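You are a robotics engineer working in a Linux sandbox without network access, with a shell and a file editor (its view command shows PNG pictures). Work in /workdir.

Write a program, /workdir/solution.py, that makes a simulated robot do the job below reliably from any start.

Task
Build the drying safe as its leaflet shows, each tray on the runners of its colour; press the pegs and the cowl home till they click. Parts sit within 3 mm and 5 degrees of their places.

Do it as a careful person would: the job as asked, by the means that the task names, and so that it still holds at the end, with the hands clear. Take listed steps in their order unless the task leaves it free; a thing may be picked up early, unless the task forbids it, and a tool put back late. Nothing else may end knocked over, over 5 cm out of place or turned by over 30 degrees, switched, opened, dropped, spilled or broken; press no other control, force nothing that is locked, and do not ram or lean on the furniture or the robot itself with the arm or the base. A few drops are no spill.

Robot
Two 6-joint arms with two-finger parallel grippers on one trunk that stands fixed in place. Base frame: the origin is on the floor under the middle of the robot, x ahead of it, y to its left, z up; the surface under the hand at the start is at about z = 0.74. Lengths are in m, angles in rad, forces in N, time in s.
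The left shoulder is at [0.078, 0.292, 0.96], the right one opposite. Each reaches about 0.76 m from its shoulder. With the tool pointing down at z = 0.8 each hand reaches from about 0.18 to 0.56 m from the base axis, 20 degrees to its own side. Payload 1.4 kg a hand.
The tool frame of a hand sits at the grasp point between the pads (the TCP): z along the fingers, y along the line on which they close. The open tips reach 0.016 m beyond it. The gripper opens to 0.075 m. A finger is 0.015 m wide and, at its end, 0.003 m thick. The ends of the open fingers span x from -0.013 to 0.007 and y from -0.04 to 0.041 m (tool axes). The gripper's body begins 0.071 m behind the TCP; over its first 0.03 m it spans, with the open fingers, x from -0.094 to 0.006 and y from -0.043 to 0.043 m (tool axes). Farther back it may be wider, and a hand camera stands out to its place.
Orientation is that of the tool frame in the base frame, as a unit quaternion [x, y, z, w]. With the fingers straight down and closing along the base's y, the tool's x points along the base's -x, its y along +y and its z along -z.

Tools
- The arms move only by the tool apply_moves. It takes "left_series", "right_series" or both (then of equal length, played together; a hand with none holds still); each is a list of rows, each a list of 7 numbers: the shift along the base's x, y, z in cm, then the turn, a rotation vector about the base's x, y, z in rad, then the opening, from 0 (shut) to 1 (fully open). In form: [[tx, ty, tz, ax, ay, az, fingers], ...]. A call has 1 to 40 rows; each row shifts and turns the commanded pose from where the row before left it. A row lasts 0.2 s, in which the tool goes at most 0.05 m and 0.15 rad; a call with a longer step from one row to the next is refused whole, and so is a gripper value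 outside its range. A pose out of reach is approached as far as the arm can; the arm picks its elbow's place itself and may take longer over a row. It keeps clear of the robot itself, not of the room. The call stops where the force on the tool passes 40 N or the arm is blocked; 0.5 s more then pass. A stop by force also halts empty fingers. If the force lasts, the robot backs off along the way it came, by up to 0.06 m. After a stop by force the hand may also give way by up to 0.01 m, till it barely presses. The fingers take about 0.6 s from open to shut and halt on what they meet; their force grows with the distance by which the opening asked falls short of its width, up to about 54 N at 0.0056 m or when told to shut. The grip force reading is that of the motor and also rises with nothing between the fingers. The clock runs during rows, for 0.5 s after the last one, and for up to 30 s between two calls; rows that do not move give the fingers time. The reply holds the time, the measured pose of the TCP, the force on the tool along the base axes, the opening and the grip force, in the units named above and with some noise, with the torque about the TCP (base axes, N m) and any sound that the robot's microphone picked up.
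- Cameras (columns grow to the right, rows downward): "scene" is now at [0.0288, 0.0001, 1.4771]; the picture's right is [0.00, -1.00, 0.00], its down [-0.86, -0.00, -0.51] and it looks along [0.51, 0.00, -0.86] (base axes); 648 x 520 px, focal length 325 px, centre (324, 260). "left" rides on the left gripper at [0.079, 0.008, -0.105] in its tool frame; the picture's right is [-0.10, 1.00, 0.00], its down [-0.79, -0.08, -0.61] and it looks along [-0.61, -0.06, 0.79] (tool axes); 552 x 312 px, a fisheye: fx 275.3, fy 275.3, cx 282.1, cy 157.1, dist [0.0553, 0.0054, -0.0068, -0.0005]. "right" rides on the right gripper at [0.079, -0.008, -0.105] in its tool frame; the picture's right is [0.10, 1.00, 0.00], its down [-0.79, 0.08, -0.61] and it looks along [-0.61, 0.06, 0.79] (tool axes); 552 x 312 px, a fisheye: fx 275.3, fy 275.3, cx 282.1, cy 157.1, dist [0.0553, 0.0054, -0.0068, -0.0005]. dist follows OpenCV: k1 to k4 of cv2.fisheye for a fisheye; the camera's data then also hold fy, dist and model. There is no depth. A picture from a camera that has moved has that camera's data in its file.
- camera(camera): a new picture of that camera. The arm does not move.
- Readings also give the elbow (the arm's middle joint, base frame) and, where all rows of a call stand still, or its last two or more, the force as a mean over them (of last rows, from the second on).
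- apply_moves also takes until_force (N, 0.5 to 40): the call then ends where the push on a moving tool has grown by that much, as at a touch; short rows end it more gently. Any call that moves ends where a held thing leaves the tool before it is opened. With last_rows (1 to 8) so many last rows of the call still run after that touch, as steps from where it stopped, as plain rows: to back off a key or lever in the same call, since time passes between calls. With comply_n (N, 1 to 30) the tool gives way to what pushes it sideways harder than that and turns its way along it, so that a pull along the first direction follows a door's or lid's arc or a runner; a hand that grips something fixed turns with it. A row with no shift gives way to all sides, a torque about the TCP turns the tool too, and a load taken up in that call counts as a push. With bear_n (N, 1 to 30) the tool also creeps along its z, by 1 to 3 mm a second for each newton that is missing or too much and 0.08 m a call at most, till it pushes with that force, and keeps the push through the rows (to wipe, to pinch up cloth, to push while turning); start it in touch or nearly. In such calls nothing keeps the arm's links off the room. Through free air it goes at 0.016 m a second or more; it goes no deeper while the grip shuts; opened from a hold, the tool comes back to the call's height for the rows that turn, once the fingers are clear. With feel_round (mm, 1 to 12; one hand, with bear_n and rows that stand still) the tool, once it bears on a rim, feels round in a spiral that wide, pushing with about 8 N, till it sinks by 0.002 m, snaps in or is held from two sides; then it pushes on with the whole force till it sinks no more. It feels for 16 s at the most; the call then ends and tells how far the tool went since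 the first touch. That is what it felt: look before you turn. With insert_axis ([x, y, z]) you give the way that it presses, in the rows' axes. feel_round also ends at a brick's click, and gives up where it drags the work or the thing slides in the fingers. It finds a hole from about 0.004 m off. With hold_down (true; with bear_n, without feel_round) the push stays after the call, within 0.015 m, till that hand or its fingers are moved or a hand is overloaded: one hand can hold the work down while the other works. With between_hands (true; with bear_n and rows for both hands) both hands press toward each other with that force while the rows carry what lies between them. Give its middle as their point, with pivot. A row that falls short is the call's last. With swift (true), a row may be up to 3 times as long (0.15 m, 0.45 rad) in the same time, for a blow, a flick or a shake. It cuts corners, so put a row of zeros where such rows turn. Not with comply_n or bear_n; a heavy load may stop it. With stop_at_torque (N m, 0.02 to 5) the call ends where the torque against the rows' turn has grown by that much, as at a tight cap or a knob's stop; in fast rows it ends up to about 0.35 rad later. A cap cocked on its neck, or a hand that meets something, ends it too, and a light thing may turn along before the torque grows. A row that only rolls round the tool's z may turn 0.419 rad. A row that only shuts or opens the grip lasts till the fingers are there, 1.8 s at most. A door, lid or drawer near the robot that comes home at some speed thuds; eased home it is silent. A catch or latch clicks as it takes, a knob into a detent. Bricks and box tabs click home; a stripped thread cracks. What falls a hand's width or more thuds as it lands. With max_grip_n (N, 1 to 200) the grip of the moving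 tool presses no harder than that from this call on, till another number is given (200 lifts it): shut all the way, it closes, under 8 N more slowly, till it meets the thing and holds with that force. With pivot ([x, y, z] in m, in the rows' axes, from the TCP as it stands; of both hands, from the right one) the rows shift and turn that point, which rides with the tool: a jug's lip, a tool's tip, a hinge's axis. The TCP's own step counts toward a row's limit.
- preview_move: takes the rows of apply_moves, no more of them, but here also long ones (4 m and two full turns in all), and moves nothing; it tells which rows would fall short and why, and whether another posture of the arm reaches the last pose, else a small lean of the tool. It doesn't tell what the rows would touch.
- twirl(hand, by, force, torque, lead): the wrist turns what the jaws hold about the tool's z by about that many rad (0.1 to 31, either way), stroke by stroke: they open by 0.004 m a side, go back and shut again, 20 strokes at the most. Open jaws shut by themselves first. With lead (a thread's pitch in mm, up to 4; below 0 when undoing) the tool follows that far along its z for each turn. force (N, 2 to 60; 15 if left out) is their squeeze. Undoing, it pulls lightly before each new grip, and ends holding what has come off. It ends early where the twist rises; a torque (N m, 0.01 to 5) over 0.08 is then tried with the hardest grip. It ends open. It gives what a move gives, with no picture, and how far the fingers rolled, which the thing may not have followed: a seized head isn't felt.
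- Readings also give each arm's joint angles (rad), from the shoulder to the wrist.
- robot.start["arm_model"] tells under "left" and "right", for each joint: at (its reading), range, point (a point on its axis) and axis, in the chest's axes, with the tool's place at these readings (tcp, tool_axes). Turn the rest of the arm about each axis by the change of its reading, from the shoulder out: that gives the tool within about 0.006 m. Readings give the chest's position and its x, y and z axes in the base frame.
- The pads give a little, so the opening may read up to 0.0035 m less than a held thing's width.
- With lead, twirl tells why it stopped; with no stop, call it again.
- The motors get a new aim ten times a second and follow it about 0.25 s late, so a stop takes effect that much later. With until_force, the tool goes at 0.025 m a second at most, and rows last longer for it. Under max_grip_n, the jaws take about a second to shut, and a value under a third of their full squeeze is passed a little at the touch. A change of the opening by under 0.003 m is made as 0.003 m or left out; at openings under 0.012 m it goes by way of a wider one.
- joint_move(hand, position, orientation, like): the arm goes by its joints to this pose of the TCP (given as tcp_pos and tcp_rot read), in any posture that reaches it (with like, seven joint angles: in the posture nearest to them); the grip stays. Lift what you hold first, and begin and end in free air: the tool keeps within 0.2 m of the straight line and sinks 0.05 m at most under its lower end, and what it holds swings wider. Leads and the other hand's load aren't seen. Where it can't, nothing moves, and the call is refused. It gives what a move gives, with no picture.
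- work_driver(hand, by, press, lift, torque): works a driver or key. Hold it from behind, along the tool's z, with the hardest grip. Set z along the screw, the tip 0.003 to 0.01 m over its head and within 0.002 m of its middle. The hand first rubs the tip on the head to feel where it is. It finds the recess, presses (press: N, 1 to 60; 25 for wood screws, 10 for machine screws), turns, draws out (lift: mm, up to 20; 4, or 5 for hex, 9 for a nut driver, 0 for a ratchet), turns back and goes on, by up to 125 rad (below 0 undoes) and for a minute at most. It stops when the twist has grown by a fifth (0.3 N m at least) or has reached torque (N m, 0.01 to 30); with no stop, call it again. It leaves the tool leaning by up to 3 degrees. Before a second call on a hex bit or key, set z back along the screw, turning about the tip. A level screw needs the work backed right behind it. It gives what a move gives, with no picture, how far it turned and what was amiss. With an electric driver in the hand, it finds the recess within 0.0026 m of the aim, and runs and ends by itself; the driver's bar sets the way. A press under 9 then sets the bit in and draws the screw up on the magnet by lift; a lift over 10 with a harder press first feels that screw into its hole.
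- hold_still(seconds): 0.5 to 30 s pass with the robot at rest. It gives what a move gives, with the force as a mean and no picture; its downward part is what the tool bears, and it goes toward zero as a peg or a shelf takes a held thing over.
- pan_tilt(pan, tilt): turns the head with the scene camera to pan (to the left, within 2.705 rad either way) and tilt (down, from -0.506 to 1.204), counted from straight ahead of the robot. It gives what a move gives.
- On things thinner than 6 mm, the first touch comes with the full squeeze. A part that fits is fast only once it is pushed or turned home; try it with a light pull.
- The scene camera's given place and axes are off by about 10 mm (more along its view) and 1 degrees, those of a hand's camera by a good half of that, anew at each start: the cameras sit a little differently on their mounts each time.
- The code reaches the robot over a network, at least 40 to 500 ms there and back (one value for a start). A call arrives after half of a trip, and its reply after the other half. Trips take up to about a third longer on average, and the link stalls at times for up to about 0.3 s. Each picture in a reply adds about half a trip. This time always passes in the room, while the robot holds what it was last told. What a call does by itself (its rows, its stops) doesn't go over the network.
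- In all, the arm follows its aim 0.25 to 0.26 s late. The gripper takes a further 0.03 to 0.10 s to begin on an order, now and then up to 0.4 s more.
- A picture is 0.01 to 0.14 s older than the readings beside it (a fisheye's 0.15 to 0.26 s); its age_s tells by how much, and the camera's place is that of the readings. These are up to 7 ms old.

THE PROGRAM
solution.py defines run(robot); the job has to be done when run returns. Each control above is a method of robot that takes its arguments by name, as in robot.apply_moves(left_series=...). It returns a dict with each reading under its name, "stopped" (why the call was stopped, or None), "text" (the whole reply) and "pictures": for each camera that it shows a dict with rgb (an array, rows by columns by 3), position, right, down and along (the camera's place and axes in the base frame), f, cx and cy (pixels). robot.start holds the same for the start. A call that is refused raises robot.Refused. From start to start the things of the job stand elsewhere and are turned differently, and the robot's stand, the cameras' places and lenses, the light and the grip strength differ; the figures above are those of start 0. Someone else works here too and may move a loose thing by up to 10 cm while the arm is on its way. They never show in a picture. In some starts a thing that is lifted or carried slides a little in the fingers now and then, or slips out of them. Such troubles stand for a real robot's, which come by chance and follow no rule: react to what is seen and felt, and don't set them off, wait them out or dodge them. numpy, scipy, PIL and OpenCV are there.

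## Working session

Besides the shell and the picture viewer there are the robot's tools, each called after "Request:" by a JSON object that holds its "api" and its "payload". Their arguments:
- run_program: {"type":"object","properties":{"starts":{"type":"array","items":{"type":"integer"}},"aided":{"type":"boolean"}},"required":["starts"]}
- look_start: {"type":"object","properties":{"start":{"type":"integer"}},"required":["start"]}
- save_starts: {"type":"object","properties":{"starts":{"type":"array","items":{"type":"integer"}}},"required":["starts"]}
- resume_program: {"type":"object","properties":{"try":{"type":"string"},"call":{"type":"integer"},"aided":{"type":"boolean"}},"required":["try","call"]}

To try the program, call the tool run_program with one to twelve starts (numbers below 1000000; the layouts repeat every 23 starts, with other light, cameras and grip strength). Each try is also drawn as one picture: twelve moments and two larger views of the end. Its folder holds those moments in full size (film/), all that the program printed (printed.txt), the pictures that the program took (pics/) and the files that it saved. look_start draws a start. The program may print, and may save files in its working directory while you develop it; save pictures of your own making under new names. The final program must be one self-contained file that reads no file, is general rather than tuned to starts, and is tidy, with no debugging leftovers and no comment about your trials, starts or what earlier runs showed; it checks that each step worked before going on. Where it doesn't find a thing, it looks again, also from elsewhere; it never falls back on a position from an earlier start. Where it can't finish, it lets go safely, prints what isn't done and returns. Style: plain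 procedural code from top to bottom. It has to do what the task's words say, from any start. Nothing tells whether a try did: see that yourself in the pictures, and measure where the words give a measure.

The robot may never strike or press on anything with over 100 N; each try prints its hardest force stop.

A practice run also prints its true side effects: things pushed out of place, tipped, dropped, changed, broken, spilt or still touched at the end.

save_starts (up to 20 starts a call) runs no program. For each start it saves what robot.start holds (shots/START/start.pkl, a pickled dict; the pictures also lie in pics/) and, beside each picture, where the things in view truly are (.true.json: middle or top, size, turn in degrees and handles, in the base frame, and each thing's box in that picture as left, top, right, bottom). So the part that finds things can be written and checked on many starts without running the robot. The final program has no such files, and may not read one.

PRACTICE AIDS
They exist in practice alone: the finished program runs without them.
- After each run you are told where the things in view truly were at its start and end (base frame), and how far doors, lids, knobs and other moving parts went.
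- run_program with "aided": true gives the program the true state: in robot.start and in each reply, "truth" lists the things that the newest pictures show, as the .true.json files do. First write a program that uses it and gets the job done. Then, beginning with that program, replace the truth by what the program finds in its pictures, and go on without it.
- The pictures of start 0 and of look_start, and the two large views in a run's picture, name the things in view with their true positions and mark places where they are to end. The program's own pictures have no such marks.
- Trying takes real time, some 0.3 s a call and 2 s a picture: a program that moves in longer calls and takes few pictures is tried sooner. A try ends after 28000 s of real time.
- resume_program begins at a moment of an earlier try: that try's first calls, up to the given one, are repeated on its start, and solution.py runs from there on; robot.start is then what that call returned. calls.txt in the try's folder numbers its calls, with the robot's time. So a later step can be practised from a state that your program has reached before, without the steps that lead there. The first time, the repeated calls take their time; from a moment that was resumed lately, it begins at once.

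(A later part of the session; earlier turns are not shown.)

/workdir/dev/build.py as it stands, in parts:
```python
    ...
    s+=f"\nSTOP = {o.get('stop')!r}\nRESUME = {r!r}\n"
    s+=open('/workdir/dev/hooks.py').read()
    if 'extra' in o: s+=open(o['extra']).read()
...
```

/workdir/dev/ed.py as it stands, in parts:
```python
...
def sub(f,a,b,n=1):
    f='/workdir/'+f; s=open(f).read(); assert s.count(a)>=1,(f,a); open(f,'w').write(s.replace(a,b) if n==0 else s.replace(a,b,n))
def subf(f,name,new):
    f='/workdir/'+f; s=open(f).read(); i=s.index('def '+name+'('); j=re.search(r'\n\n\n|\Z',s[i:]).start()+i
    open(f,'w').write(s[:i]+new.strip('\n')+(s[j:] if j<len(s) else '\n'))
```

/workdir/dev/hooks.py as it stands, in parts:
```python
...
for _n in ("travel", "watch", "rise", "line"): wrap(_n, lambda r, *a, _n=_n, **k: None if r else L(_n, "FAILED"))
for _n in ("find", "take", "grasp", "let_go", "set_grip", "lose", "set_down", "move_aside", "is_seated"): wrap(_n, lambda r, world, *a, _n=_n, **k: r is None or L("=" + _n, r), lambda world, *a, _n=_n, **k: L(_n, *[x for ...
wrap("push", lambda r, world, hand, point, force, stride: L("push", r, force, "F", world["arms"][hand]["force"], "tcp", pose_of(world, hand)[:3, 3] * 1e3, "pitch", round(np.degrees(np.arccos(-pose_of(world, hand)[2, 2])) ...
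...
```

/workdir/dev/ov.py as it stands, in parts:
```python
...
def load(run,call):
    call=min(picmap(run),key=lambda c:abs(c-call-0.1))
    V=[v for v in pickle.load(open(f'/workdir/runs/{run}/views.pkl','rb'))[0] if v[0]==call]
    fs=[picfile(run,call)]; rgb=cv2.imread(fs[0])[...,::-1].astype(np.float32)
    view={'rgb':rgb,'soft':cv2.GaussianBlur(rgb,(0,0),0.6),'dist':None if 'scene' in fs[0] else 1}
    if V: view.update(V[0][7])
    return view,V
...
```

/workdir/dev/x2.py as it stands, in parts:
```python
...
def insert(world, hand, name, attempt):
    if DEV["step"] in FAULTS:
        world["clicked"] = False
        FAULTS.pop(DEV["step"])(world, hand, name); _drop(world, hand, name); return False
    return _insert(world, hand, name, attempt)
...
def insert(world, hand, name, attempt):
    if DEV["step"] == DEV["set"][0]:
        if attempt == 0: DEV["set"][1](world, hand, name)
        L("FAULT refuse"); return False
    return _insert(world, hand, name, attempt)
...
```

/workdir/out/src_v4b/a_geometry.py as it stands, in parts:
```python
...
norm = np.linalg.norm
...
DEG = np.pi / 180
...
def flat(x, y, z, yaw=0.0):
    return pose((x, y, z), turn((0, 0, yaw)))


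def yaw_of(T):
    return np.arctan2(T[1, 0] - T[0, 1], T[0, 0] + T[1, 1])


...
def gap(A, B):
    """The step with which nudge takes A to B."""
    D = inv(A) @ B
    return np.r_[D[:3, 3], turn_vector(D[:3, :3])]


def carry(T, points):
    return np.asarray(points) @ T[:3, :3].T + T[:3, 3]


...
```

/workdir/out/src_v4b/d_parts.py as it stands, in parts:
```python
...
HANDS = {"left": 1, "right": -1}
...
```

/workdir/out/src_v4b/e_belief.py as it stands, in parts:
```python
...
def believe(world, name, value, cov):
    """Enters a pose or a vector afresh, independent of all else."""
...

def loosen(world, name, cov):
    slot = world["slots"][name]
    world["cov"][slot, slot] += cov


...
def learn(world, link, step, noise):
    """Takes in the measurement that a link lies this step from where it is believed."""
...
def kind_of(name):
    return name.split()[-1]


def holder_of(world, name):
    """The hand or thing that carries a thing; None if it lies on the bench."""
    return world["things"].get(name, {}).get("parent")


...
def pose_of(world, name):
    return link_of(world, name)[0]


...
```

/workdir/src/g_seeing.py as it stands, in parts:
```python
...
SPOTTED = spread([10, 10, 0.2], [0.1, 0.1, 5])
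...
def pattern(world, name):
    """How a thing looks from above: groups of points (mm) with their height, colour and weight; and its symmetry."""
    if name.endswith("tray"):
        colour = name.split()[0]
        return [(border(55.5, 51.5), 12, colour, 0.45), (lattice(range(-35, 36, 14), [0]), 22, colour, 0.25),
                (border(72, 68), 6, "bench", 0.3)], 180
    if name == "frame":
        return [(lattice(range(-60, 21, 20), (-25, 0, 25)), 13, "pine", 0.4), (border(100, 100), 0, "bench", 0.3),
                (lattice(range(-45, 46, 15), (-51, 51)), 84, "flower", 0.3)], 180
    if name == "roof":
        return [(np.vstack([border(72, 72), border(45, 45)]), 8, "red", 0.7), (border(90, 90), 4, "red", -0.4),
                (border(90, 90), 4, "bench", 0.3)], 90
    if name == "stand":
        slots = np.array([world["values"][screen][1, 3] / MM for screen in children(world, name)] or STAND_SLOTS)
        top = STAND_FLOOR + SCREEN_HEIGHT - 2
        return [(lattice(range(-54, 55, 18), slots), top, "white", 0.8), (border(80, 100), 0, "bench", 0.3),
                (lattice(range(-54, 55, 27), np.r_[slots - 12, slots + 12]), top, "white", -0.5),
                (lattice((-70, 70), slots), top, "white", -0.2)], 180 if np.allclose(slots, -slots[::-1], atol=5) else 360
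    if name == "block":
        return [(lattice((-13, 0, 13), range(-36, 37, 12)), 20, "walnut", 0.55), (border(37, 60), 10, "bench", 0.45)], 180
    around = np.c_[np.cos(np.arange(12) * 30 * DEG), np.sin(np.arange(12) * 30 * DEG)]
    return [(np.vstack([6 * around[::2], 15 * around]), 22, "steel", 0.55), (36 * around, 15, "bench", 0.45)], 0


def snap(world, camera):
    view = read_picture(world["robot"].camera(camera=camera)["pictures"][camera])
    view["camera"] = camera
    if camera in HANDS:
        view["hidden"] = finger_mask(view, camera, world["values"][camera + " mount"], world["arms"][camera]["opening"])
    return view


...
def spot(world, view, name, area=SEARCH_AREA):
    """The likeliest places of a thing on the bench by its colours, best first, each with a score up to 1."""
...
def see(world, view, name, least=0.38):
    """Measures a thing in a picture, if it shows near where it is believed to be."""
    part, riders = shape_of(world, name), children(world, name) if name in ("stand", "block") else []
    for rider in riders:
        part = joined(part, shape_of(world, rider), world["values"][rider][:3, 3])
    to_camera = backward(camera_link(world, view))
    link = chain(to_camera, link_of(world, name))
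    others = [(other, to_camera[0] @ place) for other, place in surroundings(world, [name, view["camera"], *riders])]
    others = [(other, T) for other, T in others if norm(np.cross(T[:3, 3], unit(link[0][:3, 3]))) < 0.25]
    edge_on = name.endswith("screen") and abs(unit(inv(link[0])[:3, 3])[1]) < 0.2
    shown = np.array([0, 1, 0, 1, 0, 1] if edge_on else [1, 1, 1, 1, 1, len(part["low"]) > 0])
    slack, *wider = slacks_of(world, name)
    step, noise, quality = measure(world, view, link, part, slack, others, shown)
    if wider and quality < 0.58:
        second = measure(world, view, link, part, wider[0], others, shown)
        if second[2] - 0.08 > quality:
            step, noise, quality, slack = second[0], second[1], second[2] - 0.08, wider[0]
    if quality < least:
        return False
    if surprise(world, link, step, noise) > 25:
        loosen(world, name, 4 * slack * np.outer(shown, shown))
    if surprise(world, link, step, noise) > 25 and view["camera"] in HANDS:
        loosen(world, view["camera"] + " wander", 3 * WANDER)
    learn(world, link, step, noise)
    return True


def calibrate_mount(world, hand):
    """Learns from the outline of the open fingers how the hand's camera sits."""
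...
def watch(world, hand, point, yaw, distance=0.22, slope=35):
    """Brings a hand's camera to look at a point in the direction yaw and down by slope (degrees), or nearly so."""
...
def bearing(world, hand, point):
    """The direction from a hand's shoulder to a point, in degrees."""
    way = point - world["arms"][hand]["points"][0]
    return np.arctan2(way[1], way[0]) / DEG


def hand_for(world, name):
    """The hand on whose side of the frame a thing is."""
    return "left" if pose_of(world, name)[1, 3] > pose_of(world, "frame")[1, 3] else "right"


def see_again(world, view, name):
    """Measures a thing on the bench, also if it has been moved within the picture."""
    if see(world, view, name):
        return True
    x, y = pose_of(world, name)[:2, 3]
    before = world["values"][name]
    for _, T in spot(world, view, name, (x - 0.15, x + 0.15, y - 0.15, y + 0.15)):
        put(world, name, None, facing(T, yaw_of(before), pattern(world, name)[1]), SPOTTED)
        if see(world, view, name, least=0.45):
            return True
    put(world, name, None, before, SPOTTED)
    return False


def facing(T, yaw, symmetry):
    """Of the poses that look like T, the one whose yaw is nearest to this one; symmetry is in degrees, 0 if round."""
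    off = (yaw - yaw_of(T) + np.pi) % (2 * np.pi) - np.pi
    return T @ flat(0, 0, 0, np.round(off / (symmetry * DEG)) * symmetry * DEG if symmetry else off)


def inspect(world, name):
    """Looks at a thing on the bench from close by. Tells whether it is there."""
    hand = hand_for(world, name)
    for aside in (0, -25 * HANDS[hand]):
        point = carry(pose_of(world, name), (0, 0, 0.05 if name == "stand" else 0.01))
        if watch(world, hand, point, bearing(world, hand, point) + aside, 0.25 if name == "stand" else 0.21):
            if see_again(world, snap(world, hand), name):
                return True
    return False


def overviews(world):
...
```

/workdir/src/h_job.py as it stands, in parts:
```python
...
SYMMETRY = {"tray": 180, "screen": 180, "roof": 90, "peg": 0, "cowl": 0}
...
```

```bash
cd /workdir && python - <<'E'
import sys; sys.path.insert(0,'dev')
from ed import sub, subf
subf('src/g_seeing.py','see_again','''def recognise(world, view, name):
    """Measures a thing on the bench at the place that fits a picture best: where it was, or where its colours show near
    there. A tray, being nearly square, is tried both ways round. Tells whether the thing showed."""
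    before = world["values"][name]
    x, y = before[:2, 3]
    places = [T for _, T in spot(world, view, name, (x - 0.15, x + 0.15, y - 0.15, y + 0.15))]
    if kind_of(name) == "tray":
        places += [T @ flat(0, 0, 0, 90 * DEG) for T in [before, *places]]
    guesses = [suppose(world, name, facing(T, yaw_of(before), SYMMETRY[kind_of(name)]), SPOTTED) for T in places]
    needed = max(see(world, view, name) + 0.06, 0.45)
    seen = needed > 0.45
    for guess in guesses:
        quality = see(guess, view, name)
        if quality > needed:
            world.update(guess)
            seen, needed = True, quality
    return seen
''')
subf('src/g_seeing.py','inspect','''def inspect(world, name):
    """Looks at a thing on the bench from close by, from one side after another, till it shows at the place looked at."""
    hand = hand_for(world, name)
    for aside in (0, 25, -15):
        before = pose_of(world, name)
        point = carry(before, (0, 0, 0.05 if name == "stand" else 0.01))
        if watch(world, hand, point, bearing(world, hand, point) - HANDS[hand] * aside, 0.25 if name == "stand" else 0.21):
            if recognise(world, snap(world, hand), name) and norm(gap(before, pose_of(world, name))[:3]) < 0.025:
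                return True
    return False
''')
E
grep -n "pattern(world\|SYMMETRY\|see(world\|see_again" src/*.py
```

```text
src/g_seeing.py:25:def pattern(world, name):
src/g_seeing.py:84:    groups, symmetry = pattern(world, name)
src/g_seeing.py:143:def see(world, view, name, least=0.38):
src/g_seeing.py:214:    guesses = [suppose(world, name, facing(T, yaw_of(before), SYMMETRY[kind_of(name)]), SPOTTED) for T in places]
src/g_seeing.py:215:    needed = max(see(world, view, name) + 0.06, 0.45)
src/g_seeing.py:274:    put(world, name, None, T if first else facing(T, yaw_of(pose_of(world, name)), pattern(world, name)[1]), SPOTTED)
src/h_job.py:18:SYMMETRY = {"tray": 180, "screen": 180, "roof": 90, "peg": 0, "cowl": 0}
src/h_job.py:44:            see(world, view, site_of(world, name), least=0.35)
src/h_job.py:45:        seen |= see(world, view, name, least=0.35)
src/h_job.py:58:    rebase(world, name, chain(linked(world, name), fixed(world, inv(T) @ facing(T, wish, SYMMETRY[kind]))))
src/h_job.py:66:        spin = flat(0, 0, 0, 0 if SYMMETRY[kind] else (0.6 * bearing(world, hand, places[0][:3, 3]) - yaw) * DEG - yaw_of(places[0]))
src/h_job.py:91:    return see_again(world, snap(world, hand), holder_of(world, name) or name)
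src/h_job.py:134:        see(world, snap(world, hand), name, least=0.3)
src/h_job.py:439:    see(world, view, "frame", least=0.3)
src/h_job.py:450:                good += see(world, snap(world, hand), "frame")
```

```bash
cd /workdir && python - <<'E'
import sys; sys.path.insert(0,'dev')
from ed import sub, subf
subf('src/g_seeing.py','recognise','''def recognise(world, view, name):
    """Measures a thing on the bench at the place that fits a picture best: where it was, or where its colours show near
    there. A tray, being nearly square, is tried both ways round. Tells whether the thing showed."""
    before, symmetry = world["values"][name], pattern(world, name)[1]
    x, y = before[:2, 3]
    places = [T for _, T in spot(world, view, name, (x - 0.15, x + 0.15, y - 0.15, y + 0.15))]
    if kind_of(name) == "tray":
        places += [T @ flat(0, 0, 0, 90 * DEG) for T in [before, *places]]
    guesses = [suppose(world, name, facing(T, yaw_of(before), symmetry), SPOTTED) for T in places]
    best = see(world, view, name)
    least = max(best + 0.06, 0.45)
    for guess in guesses:
        quality = see(guess, view, name, least)
        if quality:
            world.update(guess)
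            best = least = quality
    return best > 0
''')
sub('src/g_seeing.py','"""Measures a thing in a picture, if it shows near where it is believed to be."""','"""Measures a thing in a picture. Returns the fit\'s quality; 0 if the thing doesn\'t show near where it is believed to be."""')
sub('src/g_seeing.py','''    if quality < least:
        return False
''','''    if quality < least:
        return 0.0
''')
sub('src/g_seeing.py','''    learn(world, link, step, noise)
    return True


def calibrate''','''    learn(world, link, step, noise)
    return quality


def calibrate''')
sub('src/g_seeing.py','''    around = np.c_[np.cos(np.arange(12) * 30 * DEG), np.sin(np.arange(12) * 30 * DEG)]
    return [(np.vstack([6 * around[::2], 15 * around]), 22, "steel", 0.55), (36 * around, 15, "bench", 0.45)], 0
''','''    if name == "cowl":
        around = np.c_[np.cos(np.arange(12) * 30 * DEG), np.sin(np.arange(12) * 30 * DEG)]
        return [(np.vstack([6 * around[::2], 15 * around]), 22, "steel", 0.55), (36 * around, 15, "bench", 0.45)], 0
    return [], 0
''')
sub('src/e_belief.py','''def loosen(''','''def suppose(world, name, value, cov):
    """A copy of the belief with one entry made afresh."""
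    guess = {**world, "values": dict(world["values"]), "cov": world["cov"].copy()}
    believe(guess, name, value, cov)
    return guess


def loosen(''')
sub('src/h_job.py','seen |= see(world, view, name, least=0.35)','seen |= see(world, view, name, least=0.35) > 0')
sub('src/h_job.py','return see_again(world, snap(world, hand), holder_of(world, name) or name)','return see(world, snap(world, hand), holder_of(world, name) or name) > 0')
sub('src/h_job.py','good += see(world, snap(world, hand), "frame")','good += see(world, snap(world, hand), "frame") > 0')
sub('dev/hooks.py','''for _n in ("find", "take",''','''for _n in ("recognise", "find", "take",''')
E
grep -n "def find" -A16 src/g_seeing.py; cp dev/faults.py dev/x2.py; cat >> dev/x2.py <<'E'
FAULTS = {}
E
python dev/build.py dev; python - <<'E'
import pickle
w,c=pickle.load(open('/workdir/runs/030_start5/ck_leaf_tray.pkl','rb')); print(c)
E
```

```text
258:def find(world, name):
259-    """Makes sure where a thing on the bench is: looks where it was last, then searches the whole bench."""
260-    if name in world["things"] and inspect(world, name):
261-        return True
262-    tried = []
263-    for view in overviews(world):
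264-        for score, T in spot(world, view, name):
265-            if score > 0.5 and all(norm(T[:2, 3] - place) > 0.02 for place in tried):
266-                tried.append(T[:2, 3])
267-                enter(world, name, T)
268-                if inspect(world, name):
269-                    return True
270-    return False
271-
272-
273-def enter(world, name, T):
274-    """Notes a thing that has been spotted on the bench, and what it carries when it is first seen."""
68
```

Request:
{"api": "run_program", "payload": {"starts": [5,50,51,52,53,54,55,56,57,58,59,60]}}

```text
start 5: the program ran to its end; ended at 752 s after 443 calls; force stops 0; side effects: none; picture: runs/031_start5/film.png
truly, at the start (base frame, m): mesh screen middle [0.54, -0.192, 0.799], turned 2.0 degrees; mesh screen middle [0.542, -0.228, 0.799], turned 2.0 degrees; mesh screen middle [0.543, -0.264, 0.799], turned 2.0 degrees; mesh screen middle [0.544, -0.3, 0.799], turned 2.0 degrees; root drying tray middle [0.537, 0.136, 0.751], turned -96.0 degrees; leaf drying tray middle [0.379, 0.266, 0.751], turned -96.0 degrees; flower drying tray middle [0.346, 0.066, 0.751], turned -83.0 degrees; safe roof middle [0.364, -0.276, 0.757], turned -105.0 degrees; roof peg middle [0.493, 0.341, 0.76], turned -93.0 degrees; roof peg middle [0.491, 0.293, 0.76], turned -93.0 degrees; vent cowl middle [0.652, 0.263, 0.755], turned -104.0 degrees; hopper lid middle [0.412, 0.515, 0.749], turned -90.0 degrees; mill crank middle [0.347, 0.613, 0.753], turned -82.0 degrees; ring burr middle [0.462, 0.595, 0.748], turned -90.0 degrees; spacer ring middle [0.512, 0.505, 0.744], turned -90.0 degrees; peg block middle [0.492, 0.317, 0.751], turned -93.0 degrees
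truly, at the end (base frame, m): mesh screen middle [0.527, -0.116, 0.804], turned 0.0 degrees; mesh screen middle [0.461, -0.05, 0.803], turned 90.0 degrees; root drying tray middle [0.528, -0.05, 0.775], turned -90.0 degrees; leaf drying tray middle [0.528, -0.05, 0.805], turned -90.0 degrees; flower drying tray middle [0.528, -0.05, 0.835], turned -90.0 degrees; safe roof middle [0.526, -0.049, 0.871], turned -90.0 degrees; roof peg middle [0.459, -0.118, 0.86], turned -129.0 degrees; roof peg middle [0.595, 0.017, 0.86], turned -109.0 degrees; vent cowl middle [0.526, -0.049, 0.893], turned -143.0 degrees; hopper lid middle [0.412, 0.515, 0.749], turned -90.0 degrees; peg block middle [0.492, 0.318, 0.751], turned -92.0 degrees; spacer ring middle [0.512, 0.505, 0.744], turned -90.0 degrees; screen stand middle [0.542, -0.246, 0.758], turned -88.0 degrees; mill crank middle [0.347, 0.613, 0.753], turned -82.0 degrees; ring burr middle [0.462, 0.595, 0.748], turned -90.0 degrees; burr spindle middle [0.572, 0.585, 0.794], turned -90.0 degrees
Not done: []

start 50: the program ran to its end; ended at 949 s after 449 calls; force stops 0; side effects: none; picture: runs/031_start50/film.png
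truly, at the start (base frame, m): mesh screen middle [0.554, -0.227, 0.799], turned -13.0 degrees; mesh screen middle [0.546, -0.262, 0.799], turned -13.0 degrees; mesh screen middle [0.537, -0.297, 0.799], turned -13.0 degrees; mesh screen middle [0.529, -0.332, 0.799], turned -13.0 degrees; root drying tray middle [0.501, 0.134, 0.751], turned -86.0 degrees; leaf drying tray middle [0.354, 0.299, 0.751], turned -100.0 degrees; flower drying tray middle [0.358, 0.128, 0.751], turned -87.0 degrees; safe roof middle [0.36, -0.275, 0.757], turned -81.0 degrees; roof peg middle [0.472, 0.334, 0.76], turned -58.0 degrees; roof peg middle [0.498, 0.293, 0.76], turned -58.0 degrees; vent cowl middle [0.663, 0.225, 0.755], turned -123.0 degrees; peg block middle [0.485, 0.313, 0.751], turned -58.0 degrees; top board middle [0.537, -0.62, 0.76], turned 0.0 degrees; screen stand middle [0.542, -0.28, 0.758], turned -103.0 degrees; corrugated card middle [0.537, -0.706, 0.756], turned 0.0 degrees
truly, at the end (base frame, m): mesh screen middle [0.527, -0.116, 0.804], turned 0.0 degrees; mesh screen middle [0.461, -0.05, 0.803], turned 90.0 degrees; root drying tray middle [0.528, -0.049, 0.775], turned -90.0 degrees; leaf drying tray middle [0.528, -0.05, 0.805], turned -90.0 degrees; flower drying tray middle [0.528, -0.049, 0.835], turned -90.0 degrees; safe roof middle [0.527, -0.049, 0.871], turned -90.0 degrees; roof peg middle [0.594, 0.017, 0.861], turned -84.0 degrees; roof peg middle [0.459, -0.118, 0.86], turned -80.0 degrees; vent cowl middle [0.527, -0.049, 0.893], turned -137.0 degrees; hopper lid middle [0.412, 0.515, 0.749], turned -90.0 degrees; peg block middle [0.486, 0.313, 0.751], turned -57.0 degrees; spacer ring middle [0.512, 0.505, 0.744], turned -90.0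 degrees; mill crank middle [0.347, 0.613, 0.753], turned -82.0 degrees; screen stand middle [0.542, -0.28, 0.758], turned -103.0 degrees; ring burr middle [0.462, 0.595, 0.748], turned -90.0 degrees; burr spindle middle [0.572, 0.585, 0.794], turned -90.0 degrees
Not done: []

start 51: the program ran to its end; ended at 938 s after 461 calls; force stops 0; side effects: none; picture: runs/031_start51/film.png
truly, at the start (base frame, m): mesh screen middle [0.54, -0.192, 0.799], turned 2.0 degrees; mesh screen middle [0.542, -0.228, 0.799], turned 2.0 degrees; mesh screen middle [0.543, -0.264, 0.799], turned 2.0 degrees; mesh screen middle [0.544, -0.3, 0.799], turned 2.0 degrees; root drying tray middle [0.537, 0.136, 0.751], turned -96.0 degrees; leaf drying tray middle [0.379, 0.266, 0.751], turned -96.0 degrees; flower drying tray middle [0.346, 0.066, 0.751], turned -83.0 degrees; safe roof middle [0.364, -0.276, 0.757], turned -105.0 degrees; roof peg middle [0.493, 0.341, 0.76], turned -93.0 degrees; roof peg middle [0.491, 0.293, 0.76], turned -93.0 degrees; vent cowl middle [0.652, 0.263, 0.755], turned -104.0 degrees; hopper lid middle [0.412, 0.515, 0.749], turned -90.0 degrees; mill crank middle [0.347, 0.613, 0.753], turned -82.0 degrees; ring burr middle [0.462, 0.595, 0.748], turned -90.0 degrees; spacer ring middle [0.512, 0.505, 0.744], turned -90.0 degrees; peg block middle [0.492, 0.317, 0.751], turned -93.0 degrees
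truly, at the end (base frame, m): mesh screen middle [0.527, -0.116, 0.803], turned 0.0 degrees; mesh screen middle [0.461, -0.05, 0.803], turned 90.0 degrees; root drying tray middle [0.528, -0.05, 0.775], turned -90.0 degrees; leaf drying tray middle [0.528, -0.05, 0.805], turned -90.0 degrees; flower drying tray middle [0.528, -0.05, 0.835], turned -90.0 degrees; safe roof middle [0.527, -0.05, 0.871], turned -90.0 degrees; roof peg middle [0.459, -0.118, 0.86], turned -129.0 degrees; roof peg middle [0.595, 0.017, 0.86], turned -110.0 degrees; vent cowl middle [0.527, -0.05, 0.893], turned -143.0 degrees; peg block middle [0.492, 0.316, 0.751], turned -92.0 degrees; hopper lid middle [0.412, 0.515, 0.749], turned -90.0 degrees; spacer ring middle [0.512, 0.505, 0.744], turned -90.0 degrees; mill crank middle [0.347, 0.613, 0.753], turned -82.0 degrees; screen stand middle [0.542, -0.246, 0.758], turned -88.0 degrees; ring burr middle [0.462, 0.595, 0.748], turned -90.0 degrees; burr spindle middle [0.572, 0.585, 0.794], turned -90.0 degrees
Not done: []

start 52: the program ran to its end; ended at 870 s after 460 calls; force stops 0; side effects: none; picture: runs/031_start52/film.png
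truly, at the start (base frame, m): mesh screen middle [0.542, -0.272, 0.799], turned 13.0 degrees; mesh screen middle [0.55, -0.307, 0.799], turned 13.0 degrees; mesh screen middle [0.558, -0.342, 0.799], turned 13.0 degrees; mesh screen middle [0.566, -0.378, 0.799], turned 13.0 degrees; root drying tray middle [0.546, 0.155, 0.751], turned -82.0 degrees; leaf drying tray middle [0.373, 0.33, 0.751], turned -103.0 degrees; flower drying tray middle [0.35, 0.158, 0.751], turned -74.0 degrees; safe roof middle [0.382, -0.237, 0.757], turned -90.0 degrees; roof peg middle [0.504, 0.312, 0.76], turned -93.0 degrees; roof peg middle [0.502, 0.264, 0.76], turned -93.0 degrees; vent cowl middle [0.62, 0.282, 0.755], turned -65.0 degrees; hopper lid middle [0.412, 0.515, 0.749], turned -90.0 degrees; mill crank middle [0.347, 0.613, 0.753], turned -82.0 degrees; ring burr middle [0.462, 0.595, 0.748], turned -90.0 degrees; spacer ring middle [0.512, 0.505, 0.744], turned -90.0 degrees; screen stand middle [0.554, -0.325, 0.758], turned -77.0 degrees
truly, at the end (base frame, m): mesh screen middle [0.527, -0.116, 0.804], turned 0.0 degrees; mesh screen middle [0.461, -0.05, 0.803], turned 90.0 degrees; root drying tray middle [0.528, -0.051, 0.775], turned -90.0 degrees; leaf drying tray middle [0.528, -0.05, 0.805], turned -90.0 degrees; flower drying tray middle [0.528, -0.049, 0.835], turned -90.0 degrees; safe roof middle [0.528, -0.051, 0.871], turned -90.0 degrees; roof peg middle [0.46, -0.118, 0.86], turned -129.0 degrees; roof peg middle [0.595, 0.017, 0.86], turned -104.0 degrees; vent cowl middle [0.528, -0.051, 0.893], turned -85.0 degrees; hopper lid middle [0.412, 0.515, 0.749], turned -90.0 degrees; peg block middle [0.503, 0.29, 0.751], turned -94.0 degrees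; screen stand middle [0.554, -0.325, 0.758], turned -77.0 degrees; mill crank middle [0.347, 0.613, 0.753], turned -82.0 degrees; spacer ring middle [0.512, 0.505, 0.744], turned -90.0 degrees; ring burr middle [0.462, 0.595, 0.748], turned -90.0 degrees; burr spindle middle [0.572, 0.585, 0.794], turned -90.0 degrees
Not done: []

start 53: the program ran to its end; ended at 762 s after 444 calls; force stops 0; side effects: none; picture: runs/031_start53/film.png
truly, at the start (base frame, m): mesh screen middle [0.573, -0.27, 0.799], turned -25.0 degrees; mesh screen middle [0.558, -0.303, 0.799], turned -25.0 degrees; mesh screen middle [0.543, -0.335, 0.799], turned -25.0 degrees; mesh screen middle [0.528, -0.368, 0.799], turned -25.0 degrees; root drying tray middle [0.544, 0.128, 0.751], turned -103.0 degrees; leaf drying tray middle [0.363, 0.335, 0.751], turned -91.0 degrees; flower drying tray middle [0.388, 0.191, 0.751], turned -86.0 degrees; safe roof middle [0.369, -0.264, 0.757], turned -94.0 degrees; roof peg middle [0.513, 0.295, 0.76], turned -100.0 degrees; roof peg middle [0.504, 0.248, 0.76], turned -100.0 degrees; vent cowl middle [0.639, 0.266, 0.755], turned -66.0 degrees; hopper lid middle [0.412, 0.515, 0.749], turned -90.0 degrees; mill crank middle [0.347, 0.613, 0.753], turned -82.0 degrees; ring burr middle [0.462, 0.595, 0.748], turned -90.0 degrees; spacer ring middle [0.512, 0.505, 0.744], turned -90.0 degrees; screen stand middle [0.55, -0.319, 0.758], turned -115.0 degrees
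truly, at the end (base frame, m): mesh screen middle [0.527, -0.116, 0.803], turned 0.0 degrees; mesh screen middle [0.461, -0.051, 0.803], turned 90.0 degrees; root drying tray middle [0.528, -0.05, 0.775], turned -90.0 degrees; leaf drying tray middle [0.528, -0.049, 0.805], turned -90.0 degrees; flower drying tray middle [0.528, -0.049, 0.835], turned -90.0 degrees; safe roof middle [0.528, -0.05, 0.871], turned -90.0 degrees; roof peg middle [0.459, -0.118, 0.86], turned -127.0 degrees; roof peg middle [0.595, 0.017, 0.86], turned -110.0 degrees; vent cowl middle [0.528, -0.05, 0.893], turned -85.0 degrees; hopper lid middle [0.412, 0.515, 0.749], turned -90.0 degrees; peg block middle [0.509, 0.271, 0.751], turned -100.0 degrees; screen stand middle [0.55, -0.319, 0.758], turned -114.0 degrees; mill crank middle [0.347, 0.613, 0.753], turned -82.0 degrees; spacer ring middle [0.512, 0.505, 0.744], turned -90.0 degrees; ring burr middle [0.462, 0.595, 0.748], turned -90.0 degrees; burr spindle middle [0.572, 0.585, 0.794], turned -90.0 degrees
Not done: []

start 54: the program ran to its end; ended at 835 s after 437 calls; force stops 0; side effects: none; picture: runs/031_start54/film.png
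truly, at the start (base frame, m): mesh screen middle [0.554, -0.276, 0.799], turned 1.0 degrees; mesh screen middle [0.554, -0.312, 0.799], turned 1.0 degrees; mesh screen middle [0.555, -0.348, 0.799], turned 1.0 degrees; mesh screen middle [0.555, -0.384, 0.799], turned 1.0 degrees; root drying tray middle [0.501, 0.122, 0.751], turned -82.0 degrees; leaf drying tray middle [0.338, 0.27, 0.751], turned -82.0 degrees; flower drying tray middle [0.325, 0.053, 0.751], turned -92.0 degrees; safe roof middle [0.372, -0.272, 0.757], turned -97.0 degrees; roof peg middle [0.492, 0.342, 0.76], turned -121.0 degrees; roof peg middle [0.467, 0.301, 0.76], turned -121.0 degrees; vent cowl middle [0.665, 0.183, 0.755], turned -80.0 degrees; peg block middle [0.479, 0.321, 0.751], turned -121.0 degrees; top board middle [0.537, -0.62, 0.76], turned 0.0 degrees; screen stand middle [0.555, -0.33, 0.758], turned -89.0 degrees; corrugated card middle [0.537, -0.706, 0.756], turned 0.0 degrees
truly, at the end (base frame, m): mesh screen middle [0.528, -0.116, 0.804], turned 0.0 degrees; mesh screen middle [0.461, -0.051, 0.803], turned 90.0 degrees; root drying tray middle [0.528, -0.05, 0.775], turned -90.0 degrees; leaf drying tray middle [0.528, -0.051, 0.805], turned -90.0 degrees; flower drying tray middle [0.528, -0.049, 0.835], turned -90.0 degrees; safe roof middle [0.526, -0.05, 0.871], turned -90.0 degrees; roof peg middle [0.459, -0.118, 0.86], turned -157.0 degrees; roof peg middle [0.595, 0.017, 0.86], turned -137.0 degrees; vent cowl middle [0.526, -0.05, 0.893], turned -92.0 degrees; peg block middle [0.48, 0.321, 0.751], turned -120.0 degrees; hopper lid middle [0.412, 0.515, 0.749], turned -90.0 degrees; spacer ring middle [0.512, 0.505, 0.744], turned -90.0 degrees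; screen stand middle [0.555, -0.33, 0.758], turned -89.0 degrees; mill crank middle [0.347, 0.613, 0.753], turned -82.0 degrees; ring burr middle [0.462, 0.595, 0.748], turned -90.0 degrees; burr spindle middle [0.572, 0.585, 0.794], turned -90.0 degrees
Not done: []

start 55: the program ran to its end; ended at 935 s after 448 calls; force stops 0; side effects: none; picture: runs/031_start55/film.png
truly, at the start (base frame, m): mesh screen middle [0.543, -0.267, 0.799], turned 3.0 degrees; mesh screen middle [0.544, -0.303, 0.799], turned 3.0 degrees; mesh screen middle [0.546, -0.339, 0.799], turned 3.0 degrees; mesh screen middle [0.547, -0.375, 0.799], turned 3.0 degrees; root drying tray middle [0.574, 0.107, 0.751], turned -102.0 degrees; leaf drying tray middle [0.379, 0.327, 0.751], turned -73.0 degrees; flower drying tray middle [0.398, 0.093, 0.751], turned -72.0 degrees; safe roof middle [0.358, -0.252, 0.757], turned -88.0 degrees; roof peg middle [0.514, 0.296, 0.76], turned -81.0 degrees; roof peg middle [0.521, 0.249, 0.76], turned -81.0 degrees; vent cowl middle [0.657, 0.273, 0.755], turned -99.0 degrees; hopper lid middle [0.412, 0.515, 0.749], turned -90.0 degrees; mill crank middle [0.346, 0.613, 0.753], turned -82.0 degrees; ring burr middle [0.462, 0.595, 0.748], turned -90.0 degrees; spacer ring middle [0.512, 0.505, 0.744], turned -90.0 degrees; top board middle [0.537, -0.62, 0.76], turned 0.0 degrees
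truly, at the end (base frame, m): mesh screen middle [0.527, -0.116, 0.804], turned 0.0 degrees; mesh screen middle [0.462, -0.049, 0.803], turned 90.0 degrees; root drying tray middle [0.528, -0.05, 0.775], turned -90.0 degrees; leaf drying tray middle [0.528, -0.05, 0.805], turned -90.0 degrees; flower drying tray middle [0.528, -0.05, 0.835], turned -90.0 degrees; safe roof middle [0.527, -0.05, 0.871], turned -90.0 degrees; roof peg middle [0.595, 0.018, 0.86], turned -93.0 degrees; roof peg middle [0.459, -0.118, 0.861], turned -102.0 degrees; vent cowl middle [0.527, -0.05, 0.893], turned -119.0 degrees; hopper lid middle [0.412, 0.515, 0.749], turned -90.0 degrees; peg block middle [0.517, 0.272, 0.751], turned -80.0 degrees; screen stand middle [0.545, -0.322, 0.758], turned -88.0 degrees; spacer ring middle [0.512, 0.505, 0.744], turned -90.0 degrees; mill crank middle [0.346, 0.613, 0.753], turned -82.0 degrees; ring burr middle [0.462, 0.595, 0.748], turned -90.0 degrees; burr spindle middle [0.572, 0.585, 0.794], turned -90.0 degrees
Not done: []

start 56: the program ran to its end; ended at 782 s after 465 calls; force stops 0; side effects: none; picture: runs/031_start56/film.png
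truly, at the start (base frame, m): mesh screen middle [0.542, -0.244, 0.799], turned 3.0 degrees; mesh screen middle [0.543, -0.28, 0.799], turned 3.0 degrees; mesh screen middle [0.545, -0.316, 0.799], turned 3.0 degrees; mesh screen middle [0.547, -0.352, 0.799], turned 3.0 degrees; root drying tray middle [0.519, 0.132, 0.751], turned -113.0 degrees; leaf drying tray middle [0.356, 0.305, 0.751], turned -77.0 degrees; flower drying tray middle [0.344, 0.022, 0.751], turned -97.0 degrees; safe roof middle [0.358, -0.239, 0.757], turned -89.0 degrees; roof peg middle [0.502, 0.307, 0.76], turned -116.0 degrees; roof peg middle [0.481, 0.264, 0.76], turned -116.0 degrees; vent cowl middle [0.644, 0.213, 0.755], turned -114.0 degrees; hopper lid middle [0.412, 0.515, 0.749], turned -90.0 degrees; mill crank middle [0.347, 0.613, 0.753], turned -82.0 degrees; ring burr middle [0.462, 0.595, 0.748], turned -90.0 degrees; spacer ring middle [0.512, 0.505, 0.744], turned -90.0 degrees; peg block middle [0.491, 0.285, 0.751], turned -116.0 degrees
truly, at the end (base frame, m): mesh screen middle [0.527, 0.016, 0.803], turned 0.0 degrees; mesh screen middle [0.593, -0.051, 0.803], turned 90.0 degrees; mesh screen middle [0.526, -0.116, 0.803], turned 0.0 degrees; mesh screen middle [0.462, -0.05, 0.803], turned 90.0 degrees; root drying tray middle [0.528, -0.05, 0.775], turned -90.0 degrees; leaf drying tray middle [0.528, -0.051, 0.805], turned -90.0 degrees; flower drying tray middle [0.528, -0.05, 0.835], turned -90.0 degrees; safe roof middle [0.528, -0.05, 0.871], turned -90.0 degrees; roof peg middle [0.46, -0.118, 0.86], turned -144.0 degrees; roof peg middle [0.595, 0.017, 0.86], turned -126.0 degrees; vent cowl middle [0.592, 0.249, 0.754], turned -135.0 degrees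; hopper lid middle [0.412, 0.515, 0.749], turned -90.0 degrees; peg block middle [0.491, 0.284, 0.751], turned -116.0 degrees; screen stand middle [0.544, -0.298, 0.758], turned -87.0 degrees; spacer ring middle [0.512, 0.505, 0.744], turned -90.0 degrees; mill crank middle [0.347, 0.613, 0.753], turned -82.0 degrees
Not done: ['cowl']

start 57: the program ran to its end; ended at 754 s after 445 calls; force stops 0; side effects: none; picture: runs/031_start57/film.png
truly, at the start (base frame, m): mesh screen middle [0.539, -0.251, 0.799], turned 13.0 degrees; mesh screen middle [0.547, -0.286, 0.799], turned 13.0 degrees; mesh screen middle [0.555, -0.321, 0.799], turned 13.0 degrees; mesh screen middle [0.563, -0.356, 0.799], turned 13.0 degrees; root drying tray middle [0.524, 0.153, 0.751], turned -74.0 degrees; leaf drying tray middle [0.355, 0.322, 0.751], turned -91.0 degrees; flower drying tray middle [0.349, 0.079, 0.751], turned -91.0 degrees; safe roof middle [0.347, -0.232, 0.757], turned -91.0 degrees; roof peg middle [0.501, 0.312, 0.76], turned -88.0 degrees; roof peg middle [0.502, 0.264, 0.76], turned -88.0 degrees; vent cowl middle [0.582, 0.303, 0.755], turned -112.0 degrees; hopper lid middle [0.412, 0.515, 0.749], turned -90.0 degrees; mill crank middle [0.346, 0.613, 0.753], turned -82.0 degrees; ring burr middle [0.462, 0.595, 0.748], turned -90.0 degrees; spacer ring middle [0.512, 0.505, 0.744], turned -90.0 degrees; top board middle [0.537, -0.62, 0.76], turned 0.0 degrees
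truly, at the end (base frame, m): mesh screen middle [0.528, -0.115, 0.803], turned 0.0 degrees; mesh screen middle [0.461, -0.05, 0.803], turned 90.0 degrees; root drying tray middle [0.528, -0.05, 0.775], turned -90.0 degrees; leaf drying tray middle [0.528, -0.051, 0.805], turned -90.0 degrees; flower drying tray middle [0.528, -0.05, 0.835], turned -90.0 degrees; safe roof middle [0.527, -0.05, 0.871], turned -90.0 degrees; roof peg middle [0.46, -0.117, 0.86], turned -117.0 degrees; roof peg middle [0.595, 0.017, 0.86], turned -96.0 degrees; vent cowl middle [0.527, -0.05, 0.893], turned -133.0 degrees; hopper lid middle [0.412, 0.515, 0.749], turned -90.0 degrees; peg block middle [0.502, 0.288, 0.751], turned -88.0 degrees; screen stand middle [0.551, -0.303, 0.758], turned -77.0 degrees; spacer ring middle [0.512, 0.505, 0.744], turned -90.0 degrees; mill crank middle [0.346, 0.613, 0.753], turned -82.0 degrees; ring burr middle [0.462, 0.595, 0.748], turned -90.0 degrees; burr spindle middle [0.572, 0.585, 0.794], turned -90.0 degrees
Not done: []

start 58: the program ran to its end; ended at 737 s after 448 calls; force stops 0; side effects: none; picture: runs/031_start58/film.png
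truly, at the start (base frame, m): mesh screen middle [0.572, -0.266, 0.799], turned -1.0 degrees; mesh screen middle [0.572, -0.302, 0.799], turned -1.0 degrees; mesh screen middle [0.571, -0.338, 0.799], turned -1.0 degrees; mesh screen middle [0.57, -0.374, 0.799], turned -1.0 degrees; root drying tray middle [0.496, 0.155, 0.751], turned -93.0 degrees; leaf drying tray middle [0.384, 0.327, 0.751], turned -69.0 degrees; flower drying tray middle [0.356, 0.069, 0.751], turned -94.0 degrees; safe roof middle [0.395, -0.305, 0.757], turned -89.0 degrees; roof peg middle [0.508, 0.309, 0.76], turned -78.0 degrees; roof peg middle [0.518, 0.262, 0.76], turned -78.0 degrees; vent cowl middle [0.707, 0.158, 0.755], turned -112.0 degrees; hopper lid middle [0.412, 0.515, 0.749], turned -90.0 degrees; mill crank middle [0.347, 0.613, 0.753], turned -82.0 degrees; ring burr middle [0.462, 0.595, 0.748], turned -90.0 degrees; spacer ring middle [0.512, 0.505, 0.744], turned -90.0 degrees; peg block middle [0.513, 0.285, 0.751], turned -78.0 degrees
truly, at the end (base frame, m): mesh screen middle [0.527, -0.116, 0.804], turned 0.0 degrees; mesh screen middle [0.46, -0.05, 0.803], turned 90.0 degrees; root drying tray middle [0.528, -0.049, 0.775], turned -90.0 degrees; leaf drying tray middle [0.528, -0.051, 0.805], turned -90.0 degrees; flower drying tray middle [0.528, -0.051, 0.835], turned -90.0 degrees; safe roof middle [0.526, -0.05, 0.871], turned -90.0 degrees; roof peg middle [0.595, 0.017, 0.86], turned -95.0 degrees; roof peg middle [0.46, -0.118, 0.86], turned -102.0 degrees; vent cowl middle [0.526, -0.05, 0.893], turned -123.0 degrees; hopper lid middle [0.412, 0.515, 0.749], turned -90.0 degrees; peg block middle [0.512, 0.287, 0.751], turned -79.0 degrees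; spacer ring middle [0.512, 0.505, 0.744], turned -90.0 degrees; mill crank middle [0.347, 0.613, 0.753], turned -82.0 degrees; screen stand middle [0.571, -0.32, 0.758], turned -91.0 degrees; ring burr middle [0.462, 0.595, 0.748], turned -90.0 degrees; burr spindle middle [0.572, 0.585, 0.794], turned -90.0 degrees
Not done: []

start 59: the program ran to its end; ended at 923 s after 480 calls; force stops 0; side effects: none; picture: runs/031_start59/film.png
truly, at the start (base frame, m): mesh screen middle [0.581, -0.228, 0.799], turned -32.0 degrees; mesh screen middle [0.562, -0.259, 0.799], turned -32.0 degrees; mesh screen middle [0.543, -0.289, 0.799], turned -32.0 degrees; mesh screen middle [0.524, -0.32, 0.799], turned -32.0 degrees; root drying tray middle [0.548, 0.133, 0.751], turned -88.0 degrees; leaf drying tray middle [0.369, 0.283, 0.751], turned -88.0 degrees; flower drying tray middle [0.354, 0.119, 0.751], turned -77.0 degrees; safe roof middle [0.356, -0.235, 0.757], turned -87.0 degrees; roof peg middle [0.469, 0.301, 0.76], turned -73.0 degrees; roof peg middle [0.483, 0.255, 0.76], turned -73.0 degrees; vent cowl middle [0.684, 0.167, 0.755], turned -75.0 degrees; hopper lid middle [0.412, 0.515, 0.749], turned -90.0 degrees; mill crank middle [0.347, 0.613, 0.753], turned -82.0 degrees; ring burr middle [0.462, 0.595, 0.748], turned -90.0 degrees; spacer ring middle [0.512, 0.505, 0.744], turned -90.0 degrees; peg block middle [0.476, 0.278, 0.751], turned -73.0 degrees
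truly, at the end (base frame, m): mesh screen middle [0.527, -0.116, 0.803], turned 0.0 degrees; mesh screen middle [0.461, -0.05, 0.803], turned 90.0 degrees; root drying tray middle [0.528, -0.05, 0.775], turned -90.0 degrees; leaf drying tray middle [0.528, -0.05, 0.805], turned -90.0 degrees; flower drying tray middle [0.528, -0.049, 0.835], turned -90.0 degrees; safe roof middle [0.526, -0.05, 0.871], turned -90.0 degrees; roof peg middle [0.595, 0.017, 0.86], turned -90.0 degrees; roof peg middle [0.459, -0.118, 0.86], turned -98.0 degrees; vent cowl middle [0.526, -0.05, 0.893], turned -85.0 degrees; hopper lid middle [0.412, 0.515, 0.749], turned -90.0 degrees; peg block middle [0.477, 0.277, 0.751], turned -74.0 degrees; mill crank middle [0.347, 0.613, 0.753], turned -82.0 degrees; spacer ring middle [0.512, 0.505, 0.744], turned -90.0 degrees; screen stand middle [0.552, -0.274, 0.758], turned -121.0 degrees; ring burr middle [0.462, 0.595, 0.748], turned -90.0 degrees; burr spindle middle [0.572, 0.585, 0.794], turned -90.0 degrees
Not done: []

start 60: the program ran to its end; ended at 884 s after 473 calls; force stops 0; side effects: none; picture: runs/031_start60/film.png
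truly, at the start (base frame, m): mesh screen middle [0.528, -0.188, 0.799], turned 0.0 degrees; mesh screen middle [0.527, -0.224, 0.799], turned 0.0 degrees; mesh screen middle [0.527, -0.26, 0.799], turned 0.0 degrees; mesh screen middle [0.527, -0.296, 0.799], turned 0.0 degrees; root drying tray middle [0.565, 0.129, 0.751], turned -89.0 degrees; leaf drying tray middle [0.364, 0.312, 0.751], turned -75.0 degrees; flower drying tray middle [0.35, 0.022, 0.751], turned -119.0 degrees; safe roof middle [0.358, -0.243, 0.757], turned -88.0 degrees; roof peg middle [0.504, 0.304, 0.76], turned -90.0 degrees; roof peg middle [0.504, 0.256, 0.76], turned -90.0 degrees; vent cowl middle [0.598, 0.269, 0.755], turned -92.0 degrees; hopper lid middle [0.412, 0.515, 0.749], turned -90.0 degrees; mill crank middle [0.346, 0.613, 0.753], turned -82.0 degrees; ring burr middle [0.462, 0.595, 0.748], turned -90.0 degrees; spacer ring middle [0.512, 0.505, 0.744], turned -90.0 degrees; top board middle [0.537, -0.62, 0.76], turned 0.0 degrees
truly, at the end (base frame, m): mesh screen middle [0.527, -0.116, 0.803], turned 0.0 degrees; mesh screen middle [0.461, -0.049, 0.804], turned 90.0 degrees; root drying tray middle [0.528, -0.049, 0.775], turned -90.0 degrees; leaf drying tray middle [0.528, -0.051, 0.805], turned -90.0 degrees; flower drying tray middle [0.528, -0.05, 0.835], turned -90.0 degrees; safe roof middle [0.528, -0.05, 0.871], turned -90.0 degrees; roof peg middle [0.46, -0.118, 0.86], turned -118.0 degrees; roof peg middle [0.595, 0.018, 0.86], turned -95.0 degrees; vent cowl middle [0.528, -0.05, 0.893], turned -109.0 degrees; hopper lid middle [0.412, 0.515, 0.749], turned -90.0 degrees; peg block middle [0.504, 0.28, 0.751], turned -90.0 degrees; screen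 stand middle [0.527, -0.243, 0.758], turned -90.0 degrees; spacer ring middle [0.512, 0.505, 0.744], turned -90.0 degrees; mill crank middle [0.346, 0.613, 0.753], turned -82.0 degrees; ring burr middle [0.462, 0.595, 0.748], turned -90.0 degrees; burr spindle middle [0.572, 0.585, 0.794], turned -90.0 degrees
Not done: []
```

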